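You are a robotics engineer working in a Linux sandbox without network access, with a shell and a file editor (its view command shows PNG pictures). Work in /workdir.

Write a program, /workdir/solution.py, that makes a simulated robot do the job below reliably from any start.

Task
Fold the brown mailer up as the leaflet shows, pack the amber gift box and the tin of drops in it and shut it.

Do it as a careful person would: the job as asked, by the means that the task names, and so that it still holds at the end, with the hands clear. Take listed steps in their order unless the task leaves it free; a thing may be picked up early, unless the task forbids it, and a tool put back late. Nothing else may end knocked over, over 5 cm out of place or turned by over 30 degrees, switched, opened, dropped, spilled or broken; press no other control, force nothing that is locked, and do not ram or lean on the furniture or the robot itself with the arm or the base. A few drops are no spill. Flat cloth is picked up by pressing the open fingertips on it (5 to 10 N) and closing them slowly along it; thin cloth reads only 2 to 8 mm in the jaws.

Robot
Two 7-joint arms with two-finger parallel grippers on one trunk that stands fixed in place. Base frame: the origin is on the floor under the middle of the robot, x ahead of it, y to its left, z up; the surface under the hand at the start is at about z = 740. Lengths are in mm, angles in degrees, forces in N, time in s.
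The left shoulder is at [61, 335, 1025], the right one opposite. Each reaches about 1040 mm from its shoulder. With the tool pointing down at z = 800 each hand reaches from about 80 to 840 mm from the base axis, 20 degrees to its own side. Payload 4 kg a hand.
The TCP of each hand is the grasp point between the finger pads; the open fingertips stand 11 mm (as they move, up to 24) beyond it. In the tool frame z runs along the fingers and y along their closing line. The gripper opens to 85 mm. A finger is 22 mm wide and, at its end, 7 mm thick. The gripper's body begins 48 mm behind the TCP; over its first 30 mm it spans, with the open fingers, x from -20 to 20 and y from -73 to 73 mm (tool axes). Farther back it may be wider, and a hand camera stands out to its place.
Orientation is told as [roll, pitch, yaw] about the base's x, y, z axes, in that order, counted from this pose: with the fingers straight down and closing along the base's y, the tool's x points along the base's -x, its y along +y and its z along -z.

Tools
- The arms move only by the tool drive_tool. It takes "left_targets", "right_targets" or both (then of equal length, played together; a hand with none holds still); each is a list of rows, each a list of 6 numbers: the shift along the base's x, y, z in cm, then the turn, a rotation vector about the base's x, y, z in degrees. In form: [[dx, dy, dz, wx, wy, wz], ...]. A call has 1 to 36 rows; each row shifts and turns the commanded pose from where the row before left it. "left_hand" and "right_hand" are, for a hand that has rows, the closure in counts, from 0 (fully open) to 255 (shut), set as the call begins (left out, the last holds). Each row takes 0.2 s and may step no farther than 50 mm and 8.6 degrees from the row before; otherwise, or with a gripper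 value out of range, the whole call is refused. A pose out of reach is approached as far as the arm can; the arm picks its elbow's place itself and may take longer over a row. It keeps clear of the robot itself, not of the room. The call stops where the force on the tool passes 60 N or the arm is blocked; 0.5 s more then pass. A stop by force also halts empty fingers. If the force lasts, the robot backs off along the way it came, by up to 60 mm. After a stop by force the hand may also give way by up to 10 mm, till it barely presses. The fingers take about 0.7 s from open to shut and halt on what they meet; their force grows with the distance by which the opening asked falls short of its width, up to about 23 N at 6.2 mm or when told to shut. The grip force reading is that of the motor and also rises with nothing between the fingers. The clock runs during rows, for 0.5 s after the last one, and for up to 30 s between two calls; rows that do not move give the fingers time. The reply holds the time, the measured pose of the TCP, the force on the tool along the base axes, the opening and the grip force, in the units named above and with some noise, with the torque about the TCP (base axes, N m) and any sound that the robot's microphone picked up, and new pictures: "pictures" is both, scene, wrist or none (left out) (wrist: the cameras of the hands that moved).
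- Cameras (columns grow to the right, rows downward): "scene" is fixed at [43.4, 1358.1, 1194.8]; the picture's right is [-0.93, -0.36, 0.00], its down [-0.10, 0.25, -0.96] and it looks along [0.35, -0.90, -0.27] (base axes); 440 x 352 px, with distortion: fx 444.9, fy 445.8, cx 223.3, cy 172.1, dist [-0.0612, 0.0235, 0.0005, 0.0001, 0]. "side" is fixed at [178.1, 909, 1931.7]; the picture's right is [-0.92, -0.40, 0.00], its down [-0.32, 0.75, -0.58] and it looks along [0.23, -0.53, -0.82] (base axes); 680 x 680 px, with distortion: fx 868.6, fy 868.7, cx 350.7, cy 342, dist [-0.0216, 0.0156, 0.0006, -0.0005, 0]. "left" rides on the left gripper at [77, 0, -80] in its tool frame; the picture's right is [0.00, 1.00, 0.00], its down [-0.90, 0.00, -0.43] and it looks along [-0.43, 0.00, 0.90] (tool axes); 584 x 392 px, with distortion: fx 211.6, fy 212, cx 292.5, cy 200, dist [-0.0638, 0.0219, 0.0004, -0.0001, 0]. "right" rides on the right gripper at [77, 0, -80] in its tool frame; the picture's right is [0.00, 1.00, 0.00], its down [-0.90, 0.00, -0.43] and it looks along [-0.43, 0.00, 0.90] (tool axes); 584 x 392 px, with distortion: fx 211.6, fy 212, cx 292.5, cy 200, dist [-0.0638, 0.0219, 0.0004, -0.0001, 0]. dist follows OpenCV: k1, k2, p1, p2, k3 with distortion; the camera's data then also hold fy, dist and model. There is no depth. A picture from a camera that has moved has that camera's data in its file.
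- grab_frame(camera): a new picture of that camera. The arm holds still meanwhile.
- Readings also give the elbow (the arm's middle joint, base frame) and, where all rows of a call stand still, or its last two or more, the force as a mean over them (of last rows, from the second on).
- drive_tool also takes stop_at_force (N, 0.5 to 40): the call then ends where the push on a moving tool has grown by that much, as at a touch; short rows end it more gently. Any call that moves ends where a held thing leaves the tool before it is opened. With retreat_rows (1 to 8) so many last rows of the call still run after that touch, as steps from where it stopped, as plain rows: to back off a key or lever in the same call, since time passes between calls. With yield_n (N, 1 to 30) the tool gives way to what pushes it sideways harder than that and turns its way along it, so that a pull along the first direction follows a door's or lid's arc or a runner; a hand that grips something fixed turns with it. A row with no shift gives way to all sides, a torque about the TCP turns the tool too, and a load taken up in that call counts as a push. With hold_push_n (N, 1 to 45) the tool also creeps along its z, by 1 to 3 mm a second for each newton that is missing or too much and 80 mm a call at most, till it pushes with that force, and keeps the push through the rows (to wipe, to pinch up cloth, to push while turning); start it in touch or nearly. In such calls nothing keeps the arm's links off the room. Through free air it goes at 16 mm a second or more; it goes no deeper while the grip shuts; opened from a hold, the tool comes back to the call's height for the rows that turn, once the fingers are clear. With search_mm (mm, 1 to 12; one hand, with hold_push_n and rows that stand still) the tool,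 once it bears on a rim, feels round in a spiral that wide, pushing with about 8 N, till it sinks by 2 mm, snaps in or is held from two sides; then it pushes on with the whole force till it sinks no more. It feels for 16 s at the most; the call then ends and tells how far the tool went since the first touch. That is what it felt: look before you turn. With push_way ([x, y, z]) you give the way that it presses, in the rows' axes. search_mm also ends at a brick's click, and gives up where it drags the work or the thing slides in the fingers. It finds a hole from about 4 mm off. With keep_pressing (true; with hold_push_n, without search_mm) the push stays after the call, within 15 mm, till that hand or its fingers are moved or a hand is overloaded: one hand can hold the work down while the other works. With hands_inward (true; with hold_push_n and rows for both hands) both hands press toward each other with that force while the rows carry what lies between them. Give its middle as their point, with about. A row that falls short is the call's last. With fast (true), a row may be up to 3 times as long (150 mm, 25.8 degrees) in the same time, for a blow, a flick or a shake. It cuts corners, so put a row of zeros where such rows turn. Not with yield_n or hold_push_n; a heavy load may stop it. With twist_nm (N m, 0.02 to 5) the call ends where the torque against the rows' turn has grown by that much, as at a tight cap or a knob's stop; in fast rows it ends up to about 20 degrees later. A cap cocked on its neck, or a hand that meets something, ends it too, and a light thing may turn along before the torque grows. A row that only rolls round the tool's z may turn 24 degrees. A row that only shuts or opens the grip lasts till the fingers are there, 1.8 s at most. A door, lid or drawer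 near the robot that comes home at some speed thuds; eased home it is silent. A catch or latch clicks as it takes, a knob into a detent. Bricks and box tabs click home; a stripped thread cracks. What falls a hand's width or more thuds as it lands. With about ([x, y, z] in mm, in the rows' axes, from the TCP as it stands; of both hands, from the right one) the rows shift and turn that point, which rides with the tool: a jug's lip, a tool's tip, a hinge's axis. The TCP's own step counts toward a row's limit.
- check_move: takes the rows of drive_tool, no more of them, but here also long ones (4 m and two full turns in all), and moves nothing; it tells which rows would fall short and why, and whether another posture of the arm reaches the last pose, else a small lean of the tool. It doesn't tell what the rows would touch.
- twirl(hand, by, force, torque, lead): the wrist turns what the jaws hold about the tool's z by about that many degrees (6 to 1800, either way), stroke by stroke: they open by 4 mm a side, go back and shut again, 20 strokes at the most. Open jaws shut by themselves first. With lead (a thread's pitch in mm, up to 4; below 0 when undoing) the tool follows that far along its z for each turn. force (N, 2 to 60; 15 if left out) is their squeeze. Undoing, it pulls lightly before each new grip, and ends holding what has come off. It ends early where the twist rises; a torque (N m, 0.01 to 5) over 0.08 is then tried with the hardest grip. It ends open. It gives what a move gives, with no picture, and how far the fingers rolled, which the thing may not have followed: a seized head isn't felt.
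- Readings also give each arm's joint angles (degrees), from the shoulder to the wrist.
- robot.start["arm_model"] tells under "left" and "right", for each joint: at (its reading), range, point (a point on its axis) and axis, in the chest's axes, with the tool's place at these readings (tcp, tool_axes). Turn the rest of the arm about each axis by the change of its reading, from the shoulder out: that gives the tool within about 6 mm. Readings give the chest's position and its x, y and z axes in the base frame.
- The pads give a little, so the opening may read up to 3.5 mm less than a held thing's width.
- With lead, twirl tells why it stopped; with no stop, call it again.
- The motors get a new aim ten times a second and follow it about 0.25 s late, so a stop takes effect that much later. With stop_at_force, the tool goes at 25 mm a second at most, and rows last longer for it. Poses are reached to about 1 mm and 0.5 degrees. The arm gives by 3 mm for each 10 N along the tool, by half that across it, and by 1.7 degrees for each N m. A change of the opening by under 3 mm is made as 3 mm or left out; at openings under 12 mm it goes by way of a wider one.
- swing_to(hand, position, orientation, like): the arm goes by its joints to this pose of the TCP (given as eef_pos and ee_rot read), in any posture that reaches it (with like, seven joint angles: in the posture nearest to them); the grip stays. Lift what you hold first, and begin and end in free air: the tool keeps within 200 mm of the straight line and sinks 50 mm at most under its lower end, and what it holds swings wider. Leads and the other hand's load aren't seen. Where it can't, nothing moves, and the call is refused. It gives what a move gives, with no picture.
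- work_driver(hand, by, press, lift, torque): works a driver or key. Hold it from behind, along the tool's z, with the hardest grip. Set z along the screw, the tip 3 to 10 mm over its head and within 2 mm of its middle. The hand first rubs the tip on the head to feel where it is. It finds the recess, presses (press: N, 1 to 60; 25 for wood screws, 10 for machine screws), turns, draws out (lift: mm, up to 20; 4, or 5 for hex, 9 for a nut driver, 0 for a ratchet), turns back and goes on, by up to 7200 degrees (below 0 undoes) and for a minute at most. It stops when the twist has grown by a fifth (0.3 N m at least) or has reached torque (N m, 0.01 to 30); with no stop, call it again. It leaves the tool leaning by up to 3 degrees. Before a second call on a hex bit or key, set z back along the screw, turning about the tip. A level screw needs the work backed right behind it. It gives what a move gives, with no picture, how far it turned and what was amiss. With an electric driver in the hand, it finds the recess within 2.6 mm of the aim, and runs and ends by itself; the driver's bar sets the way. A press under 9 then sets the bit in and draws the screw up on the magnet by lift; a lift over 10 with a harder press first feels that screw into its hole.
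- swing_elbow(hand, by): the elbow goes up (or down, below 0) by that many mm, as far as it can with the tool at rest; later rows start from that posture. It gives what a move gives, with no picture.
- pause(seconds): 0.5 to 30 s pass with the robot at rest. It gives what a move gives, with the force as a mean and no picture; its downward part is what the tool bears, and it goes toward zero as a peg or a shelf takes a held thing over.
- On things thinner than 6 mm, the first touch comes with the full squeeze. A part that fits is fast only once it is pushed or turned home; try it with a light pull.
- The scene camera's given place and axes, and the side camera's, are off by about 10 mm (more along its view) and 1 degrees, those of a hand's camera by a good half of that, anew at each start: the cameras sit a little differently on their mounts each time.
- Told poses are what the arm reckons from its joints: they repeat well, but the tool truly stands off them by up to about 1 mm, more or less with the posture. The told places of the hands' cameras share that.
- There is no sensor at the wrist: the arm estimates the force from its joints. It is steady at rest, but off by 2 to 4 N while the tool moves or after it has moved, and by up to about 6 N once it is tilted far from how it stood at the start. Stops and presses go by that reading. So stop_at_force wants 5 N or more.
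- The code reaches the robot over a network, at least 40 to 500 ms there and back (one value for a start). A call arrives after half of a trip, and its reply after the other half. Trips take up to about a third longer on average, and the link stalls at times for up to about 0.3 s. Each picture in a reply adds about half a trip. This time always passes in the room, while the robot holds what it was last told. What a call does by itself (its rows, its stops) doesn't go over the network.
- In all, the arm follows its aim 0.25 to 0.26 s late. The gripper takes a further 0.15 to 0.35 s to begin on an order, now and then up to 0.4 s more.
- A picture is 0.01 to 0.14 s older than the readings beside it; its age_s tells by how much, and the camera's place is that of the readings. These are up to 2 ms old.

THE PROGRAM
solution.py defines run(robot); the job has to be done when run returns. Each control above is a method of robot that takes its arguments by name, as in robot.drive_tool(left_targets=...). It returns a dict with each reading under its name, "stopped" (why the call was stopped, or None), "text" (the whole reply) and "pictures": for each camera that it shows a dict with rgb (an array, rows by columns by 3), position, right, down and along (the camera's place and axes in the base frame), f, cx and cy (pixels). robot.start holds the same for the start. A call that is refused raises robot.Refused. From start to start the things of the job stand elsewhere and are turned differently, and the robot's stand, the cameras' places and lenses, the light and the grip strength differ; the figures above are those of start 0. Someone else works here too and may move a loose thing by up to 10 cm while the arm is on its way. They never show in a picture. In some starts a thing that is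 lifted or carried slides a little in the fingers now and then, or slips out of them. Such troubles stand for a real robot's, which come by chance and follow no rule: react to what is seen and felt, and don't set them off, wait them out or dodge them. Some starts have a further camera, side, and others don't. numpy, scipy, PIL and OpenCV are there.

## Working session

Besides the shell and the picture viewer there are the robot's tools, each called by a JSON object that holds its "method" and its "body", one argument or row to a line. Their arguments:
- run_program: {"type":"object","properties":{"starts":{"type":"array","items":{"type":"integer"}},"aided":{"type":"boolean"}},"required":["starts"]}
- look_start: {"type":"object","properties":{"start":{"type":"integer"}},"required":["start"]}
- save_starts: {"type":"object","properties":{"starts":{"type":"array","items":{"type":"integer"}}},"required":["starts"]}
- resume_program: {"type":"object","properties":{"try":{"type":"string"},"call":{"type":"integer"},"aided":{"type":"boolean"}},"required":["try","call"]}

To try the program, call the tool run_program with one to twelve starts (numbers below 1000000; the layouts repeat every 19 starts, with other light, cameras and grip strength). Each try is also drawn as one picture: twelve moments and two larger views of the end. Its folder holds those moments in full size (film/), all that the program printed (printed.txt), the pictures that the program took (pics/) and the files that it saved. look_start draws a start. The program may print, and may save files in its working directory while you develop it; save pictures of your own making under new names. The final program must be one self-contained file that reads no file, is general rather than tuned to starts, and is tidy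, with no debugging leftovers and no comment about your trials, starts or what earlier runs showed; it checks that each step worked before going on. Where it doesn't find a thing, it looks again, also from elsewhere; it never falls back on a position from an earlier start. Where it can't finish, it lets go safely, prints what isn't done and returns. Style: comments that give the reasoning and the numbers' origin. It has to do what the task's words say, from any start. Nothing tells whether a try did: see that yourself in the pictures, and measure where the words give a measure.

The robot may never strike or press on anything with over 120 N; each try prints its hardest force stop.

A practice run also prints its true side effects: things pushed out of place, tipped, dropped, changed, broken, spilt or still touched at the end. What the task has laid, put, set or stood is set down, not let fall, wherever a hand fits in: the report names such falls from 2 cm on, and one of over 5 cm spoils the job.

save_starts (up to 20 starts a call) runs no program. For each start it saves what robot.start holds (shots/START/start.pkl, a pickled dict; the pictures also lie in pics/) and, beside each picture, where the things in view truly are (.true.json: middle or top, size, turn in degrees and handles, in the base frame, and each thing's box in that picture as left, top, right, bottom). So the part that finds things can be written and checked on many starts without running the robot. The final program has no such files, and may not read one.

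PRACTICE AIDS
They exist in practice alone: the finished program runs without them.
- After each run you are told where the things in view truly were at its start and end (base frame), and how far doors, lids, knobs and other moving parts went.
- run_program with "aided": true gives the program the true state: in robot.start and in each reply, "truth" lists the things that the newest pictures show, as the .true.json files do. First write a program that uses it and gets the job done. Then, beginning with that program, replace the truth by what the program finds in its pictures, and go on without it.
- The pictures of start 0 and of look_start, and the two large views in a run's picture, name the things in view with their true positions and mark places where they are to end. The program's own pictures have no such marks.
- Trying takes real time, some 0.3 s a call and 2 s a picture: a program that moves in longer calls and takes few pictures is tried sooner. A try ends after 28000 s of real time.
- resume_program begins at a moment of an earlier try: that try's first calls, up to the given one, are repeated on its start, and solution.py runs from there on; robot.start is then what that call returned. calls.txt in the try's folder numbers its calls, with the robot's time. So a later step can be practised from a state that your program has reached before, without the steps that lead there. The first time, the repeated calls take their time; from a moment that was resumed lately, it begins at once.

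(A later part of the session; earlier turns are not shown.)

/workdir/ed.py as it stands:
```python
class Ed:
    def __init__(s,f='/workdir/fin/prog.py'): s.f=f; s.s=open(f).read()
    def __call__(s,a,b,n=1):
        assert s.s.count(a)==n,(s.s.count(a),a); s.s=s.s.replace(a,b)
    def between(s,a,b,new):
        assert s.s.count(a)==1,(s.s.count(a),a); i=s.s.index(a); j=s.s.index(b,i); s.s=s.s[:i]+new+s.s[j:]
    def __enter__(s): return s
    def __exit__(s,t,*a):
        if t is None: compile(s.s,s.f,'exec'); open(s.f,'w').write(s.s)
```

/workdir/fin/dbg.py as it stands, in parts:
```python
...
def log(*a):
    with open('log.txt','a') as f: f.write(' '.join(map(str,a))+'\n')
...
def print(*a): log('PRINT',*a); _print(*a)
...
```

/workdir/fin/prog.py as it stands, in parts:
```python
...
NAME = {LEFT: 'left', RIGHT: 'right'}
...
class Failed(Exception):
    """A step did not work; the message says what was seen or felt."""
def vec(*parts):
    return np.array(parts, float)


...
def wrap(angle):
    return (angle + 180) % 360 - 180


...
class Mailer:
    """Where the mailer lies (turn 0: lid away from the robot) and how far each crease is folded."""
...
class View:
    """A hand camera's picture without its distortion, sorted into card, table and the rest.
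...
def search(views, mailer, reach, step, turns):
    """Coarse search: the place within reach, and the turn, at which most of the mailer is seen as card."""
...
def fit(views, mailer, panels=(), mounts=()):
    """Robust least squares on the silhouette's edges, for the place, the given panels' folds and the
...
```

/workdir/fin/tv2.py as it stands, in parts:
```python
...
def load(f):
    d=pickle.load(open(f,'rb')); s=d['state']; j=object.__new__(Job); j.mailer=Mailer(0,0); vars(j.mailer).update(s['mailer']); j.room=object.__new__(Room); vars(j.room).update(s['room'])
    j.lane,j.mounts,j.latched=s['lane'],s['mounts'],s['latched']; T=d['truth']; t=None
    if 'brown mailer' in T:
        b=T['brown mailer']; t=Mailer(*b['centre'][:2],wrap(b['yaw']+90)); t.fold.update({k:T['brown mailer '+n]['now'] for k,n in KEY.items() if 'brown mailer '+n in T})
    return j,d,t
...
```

View /workdir/view/s86.png

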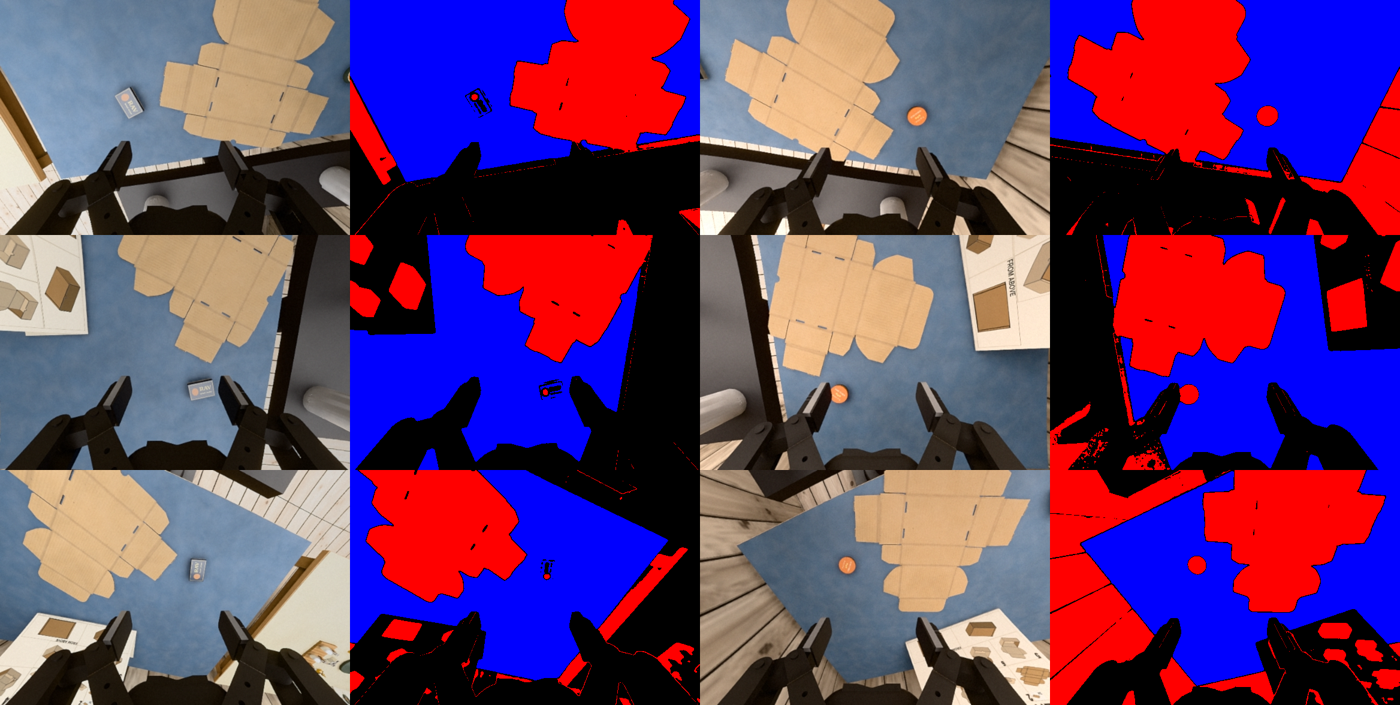

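```bash
cd /workdir; python3 - <<'EOF'
import sys; sys.path.insert(0,'/workdir')
from ed import Ed
with Ed() as e:
    e.between("            mailer = search(views, Mailer(460, 0), 300","        else:\n            raise Failed('the blank was not found')",'''            # With its three long arms the blank matches roughly at several turns: refine one guess a sector.
            guesses = [search(views, Mailer(460, 0, turn), 300, 25, range(-24, 25, 12)) for turn in range(0, 360, 60)]
            fits = [fit(views, search(views, guess, 24, 8, range(-9, 10, 3))) for guess in guesses]
            mailer, agreement = fit(views, max(fits, key=lambda pair: pair[1])[0], mounts=list(self.mounts.values()))
            if agreement > 0.7:
                break
''')
EOF
cat > /tmp/t2.py <<'EOF'
import sys,glob,pickle,time; sys.path[:0]=['/workdir/fin']
from prog import *
for d in sorted(glob.glob('/workdir/runs/0[34]?_*')):
    mounts={h:np.zeros(7) for h in NAME}; views=[]
    try: D=[pickle.load(open(d+'/v%s.pkl'%n,'rb')) for n in ('003','004','005')]
    except FileNotFoundError: continue
    t0=time.process_time()
    for x in D: views+=[View(x['pictures'][NAME[h]],mounts[h]) for h in NAME]
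    guesses = [search(views, Mailer(460, 0, turn), 300, 25, range(-24, 25, 12)) for turn in range(0, 360, 60)]
    fits = [fit(views, search(views, guess, 24, 8, range(-9, 10, 3))) for guess in guesses]
    m,a = fit(views, max(fits, key=lambda pair: pair[1])[0], mounts=list(mounts.values()))
    t=D[-1]['truth']['brown mailer']
    print(d[-11:],round(a,2),np.round(sorted(f[1] for f in fits),2),np.round(wrap(vec(m.x-t['centre'][0],m.y-t['centre'][1],m.turn-t['yaw']-90)),1),round(time.process_time()-t0,1),*[np.round(v[:6]) for v in mounts.values()])
EOF
python3 /tmp/t2.py
```

```text
032_start38 0.98 [0.11 0.12 0.12 0.16 0.57 0.57] [ 0.1 -1.3 -0. ] 2.4 [ 0. -1.  0. -4. -2.  1.] [-0.  1. -0.  5. -2. 11.]
032_start40 0.98 [0.1  0.13 0.14 0.15 0.17 0.48] [ 0.2 -0.6  0.2] 2.2 [-0.  0.  0. -7. -1. 11.] [-0. -1. -0. -2.  1. 11.]
032_start46 0.98 [0.12 0.14 0.16 0.16 0.66 0.9 ] [ 0.3  0.3 -0.3] 2.2 [ 0. -0.  1. -3. -1. -6.] [-0.  0.  0.  1. -2.  1.]
032_start49 0.98 [0.13 0.13 0.14 0.14 0.67 0.67] [-0.1 -0.1  0.4] 2.3 [ 0.  0. -0. -0. -3. -0.] [-1. -0.  0. -5.  2. -5.]
032_start52 0.98 [0.11 0.12 0.13 0.13 0.43 0.43] [-1.  -2.2  0.6] 2.3 [-0.  1.  0.  4.  2. -9.] [ 0. -0.  0. -5. -3. 13.]
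032_start53 0.93 [0.09 0.1  0.11 0.12 0.13 0.46] [-0.5 -1.6 -0.1] 2.4 [ 0.  1.  0.  6. -1. 14.] [-0.  0.  0.  3.  4.  4.]
035_start38 0.98 [0.12 0.12 0.12 0.16 0.58 0.58] [ 0.1 -1.3  0. ] 2.4 [ 0. -1.  0. -4. -2.  1.] [-0.  1. -0.  5. -2. 11.]
035_start52 0.98 [0.11 0.12 0.13 0.14 0.41 0.41] [-1.4 -2.1  0.7] 2.5 [-0.  1.  0.  4.  2. -8.] [ 0. -0.  0. -5. -2. 13.]
035_start53 0.93 [0.09 0.1  0.1  0.11 0.13 0.44] [-0.  -1.9 -0.1] 2.7 [-0.  0.  0.  9. -2. 13.] [-0.  1.  0.  2.  4.  3.]
035_start63 0.98 [0.13 0.14 0.14 0.19 0.87 0.87] [ 1.   0.9 -0.2] 2.6 [-0. -0. -0.  1. -2.  2.] [-0.  1.  0.  2. -1. -3.]
036_start38 0.98 [0.11 0.12 0.12 0.16 0.58 0.58] [ 0.1 -1.3 -0. ] 2.8 [ 0. -1.  0. -4. -2.  1.] [-0.  1. -0.  5. -2. 11.]
036_start53 0.93 [0.08 0.11 0.11 0.11 0.13 0.45] [-0.2 -2.  -0.2] 2.6 [ 0.  0.  0.  7. -2. 13.] [-0.  1.  1.  2.  4.  4.]
038_start57 0.98 [0.13 0.13 0.14 0.15 0.76 0.76] [ 1.4 -0.2 -0.2] 2.7 [ 0.  1. -0. -1. -1.  6.] [-0.  0.  1. -5. -5. -1.]
038_start60 0.97 [0.11 0.12 0.13 0.14 0.16 0.78] [-0.7 -0.5 -0.6] 2.4 [-0. -0.  1.  4.  2.  4.] [ 0.  0.  0. -7.  1.  6.]
038_start66 0.92 [0.11 0.13 0.14 0.25 0.89 0.89] [-1.5 -1.1 -0.3] 2.6 [-0. -0.  0. -0. -1. -2.] [ 0. -0. -0. -2.  2.  4.]
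038_start72 0.9 [0.08 0.1  0.1  0.14 0.15 0.61] [-1.2 -0.9 -0.4] 2.4 [ 0.  0. -0. -3. -5.  7.] [ -0.  -0.   0.   2.  -0. -17.]
038_start82 0.98 [0.13 0.14 0.15 0.16 0.62 0.62] [ 0.8 -0.5 -0.6] 2.4 [ -0.   0.   0.   1.   6. -12.] [ 0. -0. -0. -3. -1.  2.]
040_start57 0.98 [0.13 0.13 0.15 0.18 0.76 0.76] [ 1.8 -0.3 -0.3] 2.5 [ 0.  1. -0. -1. -2.  6.] [-0.  0.  1. -5. -5. -1.]
040_start58 0.98 [0.13 0.13 0.14 0.15 0.16 0.75] [ 0.1 -1.5 -0.1] 2.4 [ 0. -0.  1.  1. -4.  2.] [ 1.  0. -0.  1.  2.  4.]
040_start60 0.96 [0.11 0.12 0.13 0.15 0.15 0.78] [-1.  -0.3 -0.5] 2.4 [-0. -0.  1.  4.  2.  4.] [ 0.  0.  0. -6.  2.  7.]
040_start61 0.99 [0.11 0.13 0.13 0.15 0.15 0.66] [-0.3  0.4  0.3] 2.3 [ 0. -0.  0.  1.  0. -5.] [-0. -1. -1. -2.  2. 11.]
040_start66 0.93 [0.11 0.14 0.14 0.25 0.89 0.89] [-1.3 -1.  -0.3] 2.4 [-0. -0.  0. -0. -1. -2.] [ 0.  0. -0. -2.  2.  4.]
040_start72 0.9 [0.08 0.08 0.1  0.13 0.15 0.63] [-1.  -0.9 -0.5] 2.2 [-0.  0. -0. -4. -5.  6.] [ -0.  -0.   0.   2.  -0. -17.]
042_start81 0.98 [0.07 0.12 0.17 0.2  0.52 0.7 ] [ 0.1 -0.5  0. ] 2.4 [-0. -0.  1. -3. -1. 11.] [-0.  1.  0. -4. -0.  9.]
042_start83 0.98 [0.08 0.13 0.13 0.16 0.17 0.76] [-1.4  0.7 -0.7] 2.2 [ 0.  1.  0.  1. -2. -0.] [-0.  1. -0. -3. -1.  0.]
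042_start86 0.97 [0.11 0.13 0.14 0.14 0.77 0.77] [0.2 0.6 0.2] 2.3 [-0.  1. -0. -1.  4. -6.] [-0. -0.  0.  3. -4. -9.]
042_start88 0.98 [0.11 0.14 0.14 0.15 0.16 0.83] [ 0.1 -0.  -0.1] 2.4 [ 0.  0.  0.  7. -2. -7.] [-0. -0. -0.  0. -1.  3.]
042_start89 0.98 [0.13 0.14 0.14 0.14 0.71 0.71] [-0.1  1.   0.2] 2.3 [ 0. -0.  1.  4. -2. -1.] [  0.  -0.   1.  -0.   1. -10.]
042_start92 0.96 [0.08 0.09 0.12 0.12 0.12 0.5 ] [-0.5  1.2 -0.3] 2.3 [-0. -1.  0.  0.  1.  3.] [ 1.  0. -0.  1. -6. -3.]
042_start93 0.97 [0.09 0.12 0.12 0.13 0.15 0.53] [-1.1  0.5  0.3] 2.1 [-0. -0. -0. -6.  6. -8.] [-0.  1.  0.  3. -3. -8.]
042_start94 0.96 [0.11 0.12 0.12 0.13 0.13 0.51] [0.9 0.5 0.8] 2.2 [  1.   0.   0.   2.  -3. -10.] [ 0.  0. -0.  3. -3.  1.]
```

```bash
cd /workdir; for d in runs/042_start{81,83,88,89,92,93,94}; do echo "== $d"; grep -E "SEE.*[=]|INSIDE" $d/log.txt | sed 's/cpu.*//; s/   SEE True \[[^]]*\]//; s/   INSIDE//' | tr -d '\n' | tr -s ' '; echo; grep -oE " [LR][4-9][0-9] " $d/log.txt | tr -d '\n'; echo; grep ROOM $d/log.txt | sed 's/np.float64//g' | cut -c1-100; done; python3 - <<'EOF'
import glob,re,numpy as np
for d in sorted(glob.glob('/workdir/runs/042_*')):
    E=[[float(x) for x in m.split()] for m in re.findall(r'SEE True \[([^]]*)\]',open(d+'/log.txt').read())]
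    print(d[-7:],np.abs(E).max(0),np.round(np.mean(E,0),1))
EOF
```

```text
== runs/042_start81
 ?B=1(-0) ?B=1(-0) ?B=94(93) lid=9(14) ?F=84(82) ?LFe=87(81) ?LBe=80(82) LFe=87(81) ?RFe=87(81) ?RBe=82(82) RFe=87(81) amb [36. 13. -1.] [ 34. 13. 181.] tin [36. 18. 1.] [36. 21. 9.] ?Lw=84(86) ?Rw=85(86) ?lid=91(91) ?tuck=89(89) ?lid=91(91) 

ROOM {'near': (285.0), 'right': (-695.0), 'left': (595.0), 'far': (890.0)} 45.0 [array([-0. , -0.2, 
== runs/042_start83
 ?B=2(-0) ?B=94(95) B=89(95) B=88(95) ?F=84(83) ?LFe=87(82) ?LBe=82(82) ?RFe=87(82) ?RBe=84(81) RFe=87(82) amb [36. 12. -2.] [ 34. 11. 180.] tin [36. 19. 0.] [ 34. 21. -46.] ?Lw=85(86) ?Rw=94(86) ?lid=91(91) ?tuck=89(89) ?lid=91(91) 

ROOM {'near': (180.0), 'right': (-645.0), 'left': (645.0), 'far': (705.0)} 45.0 [array([ 0.2,  0.5, 
== runs/042_start88
 ?B=1(-0) ?B=1(-0) ?B=95(93) lid=6(13) ?F=82(81) ?LFe=87(81) ?LBe=79(82) LFe=87(81) ?RFe=87(82) ?RBe=83(82) RFe=87(82) amb [ 35. 12. 178.] [36. 12. -1.] tin [38. 20. 0.] [ 37. 21. -170.] ?Lw=82(86) ?Rw=87(86) ?lid=91(91) ?tuck=89(89) ?lid=91(91) 

ROOM {'near': (235.0), 'right': (-645.0), 'left': (640.0), 'far': (825.0)} 45.0 [array([ 0. ,  0. , 
== runs/042_start89
 ?B=1(-0) ?B=2(-0) ?B=1(-0) ?B=95(94) ?F=85(85) ?LFe=87(83) ?LBe=82(82) ?RFe=87(82) ?RBe=83(82) RFe=87(82) amb [ 35. 12. 179.] [36. 13. 0.] tin [36. 22. 3.] [ 35. 25. -64.] ?Lw=85(86) ?Rw=85(86) ?lid=91(91) ?tuck=89(89) ?lid=91(91) 

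ROOM {'near': (285.0), 'right': (-690.0), 'left': (595.0), 'far': (830.0)} 45.0 [array([ 0.3, -0.1, 
== runs/042_start92
 ?B=2(-0) ?B=94(94) ?F=86(85) ?LFe=86(83) ?LBe=81(81) ?RFe=87(83) ?RBe=82(82) amb [35. 11. -1.] [ 35. 10. 180.] tin [34. 22. 3.] [ 34. 23. -58.] ?Lw=84(86) tuck=-7(-1) Lw=80(86) ?Rw=90(86) ?lid=91(91) ?tuck=89(89) ?lid=91(91) 

ROOM {'near': (235.0), 'right': (-695.0), 'left': (595.0), 'far': (780.0)} 45.0 [array([-0.2, -0.7, 
== runs/042_start93
 ?B=2(-0) ?B=95(94) B=89(94) ?F=84(83) ?LFe=85(82) ?LBe=82(82) ?RFe=87(82) ?RBe=83(82) amb [36. 11. -1.] [ 35. 11. 180.] tin [36. 22. 1.] [ 37. 21. 108.] ?Lw=87(86) ?Rw=85(86) ?lid=91(91) ?tuck=89(89) ?lid=91(91) 

ROOM {'near': (235.0), 'right': (-650.0), 'left': (645.0), 'far': (760.0)} 45.0 [array([-0.3, -0.1, 
== runs/042_start94
 ?B=3(-0) ?B=95(95) ?F=85(85) ?LFe=85(82) ?LBe=83(82) ?RFe=87(81) ?RBe=79(82) RFe=87(81) amb [ 36. 13. 179.] [35. 13. 0.] tin [36. 20. 1.] [ 36. 23. -44.] ?Lw=90(86) ?Rw=83(86) ?lid=91(91) ?tuck=89(89) ?lid=91(91) 

ROOM {'near': (285.0), 'right': (-695.0), 'left': (600.0), 'far': (880.0)} 45.0 [array([  0.6,   0.2
start81 [1.5 1.  0.4] [ 0.  -0.6 -0. ]
start83 [2.1 2.9 0.8] [-1.2  0.8 -0.4]
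start86 [0.6 0.8 0.1] [0.6 0.6 0.1]
start88 [1.6 1.2 0.6] [ 0.7  0.2 -0.2]
start89 [1.  2.2 0.6] [ 0.2  1.1 -0.2]
start92 [1.8 3.1 0.5] [-0.4  1.2 -0. ]
start93 [1.7 1.4 0.6] [-0.7  0.5  0.2]
start94 [2.7 1.2 0.7] [1.  0.2 0.3]
```

```bash
cd /workdir; for d in runs/042_start{81,83,88,89,92,93,94}; do echo "== $d"; sed -n '/=== step 2/,/=== step 3/p' $d/log.txt | grep -E "lift_lid|B=.\(" | grep -E "=|[LR][0-9]" | sed 's/cpu.*//; s/ w[-0-9.]*\/[-0-9.]*//' | cut -c1-110; done
```

```text
== runs/042_start81
41 [87] lift_lid:1009   R32
42 [88] lift_lid:1010   R31
43 [89] lift_lid:1011   L13 R32
44 [93] lift_lid:1012  lid=8 R31
   SEE True [-0.1 -0.1 -0.1] ?B=1(-0) 
46 [95] lift_lid:1009   R31
47 [96] lift_lid:1010   R31
48 [97] lift_lid:1011   L10 R32
49 [101] lift_lid:1012   R32
   SEE True [ 0.1  0.  -0.1] ?B=1(-0) 
== runs/042_start83
49 [120] lift_lid:1009   R31
50 [122] lift_lid:1010   R31
51 [123] lift_lid:1011   L14 R31
52 [126] lift_lid:1012  lid=10 R32
   SEE True [-1.7  2.9 -0.1] ?B=2(-0) 
== runs/042_start88
49 [102] lift_lid:1009   R31
50 [103] lift_lid:1010   R31
51 [104] lift_lid:1011   L15 R31
52 [108] lift_lid:1012  lid=8 R31
   SEE True [1.1 1.1 0.2] ?B=1(-0) 
54 [111] lift_lid:1009   R30
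55 [112] lift_lid:1010   R30
56 [113] lift_lid:1011   L11 R31
57 [118] lift_lid:1012   R31
   SEE True [0.9 1.2 0.2] ?B=1(-0) 
== runs/042_start89
34 [78] lift_lid:1009   R31
35 [79] lift_lid:1010   R31
36 [80] lift_lid:1011   L13 R32
37 [84] lift_lid:1012   R33
   SEE True [ 0.3  2.  -0.5] ?B=1(-0) 
39 [87] lift_lid:1009   R33
40 [89] lift_lid:1010   R33
41 [90] lift_lid:1011   L10 R33
42 [94] lift_lid:1012  lid=8 R33
   SEE True [-0.2  2.2 -0.3] ?B=2(-0) 
44 [97] lift_lid:1009   R33
45 [99] lift_lid:1010   R33
46 [100] lift_lid:1011   L17 R33
47 [104] lift_lid:1012   R32
   SEE True [-0.7  1.2 -0.1] ?B=1(-0) 
== runs/042_start92
40 [83] lift_lid:1009   R32
41 [84] lift_lid:1010   R31
42 [85] lift_lid:1011   L16 R31
43 [89] lift_lid:1012  lid=9 R32
   SEE True [-1.3  3.1 -0.4] ?B=2(-0) 
== runs/042_start93
34 [95] lift_lid:1009   R30
35 [97] lift_lid:1010   R30
36 [98] lift_lid:1011   L14 R30
37 [103] lift_lid:1012  lid=10 R31
   SEE True [-1.5  1.4  0.3] ?B=2(-0) 
== runs/042_start94
49 [118] lift_lid:1009   R30
50 [119] lift_lid:1010   R30
51 [120] lift_lid:1011   L13 R30
52 [125] lift_lid:1012  lid=9 R32
   SEE True [0.3 1.2 0. ] ?B=3(-0) 
```

```bash
cd /workdir; cp fin/prog.py fin/prog045.py; ./mkd 0; python3 -m pyflakes fin/prog.py 2>&1 | head
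```

```text
python3.13: No module named pyflakes
```

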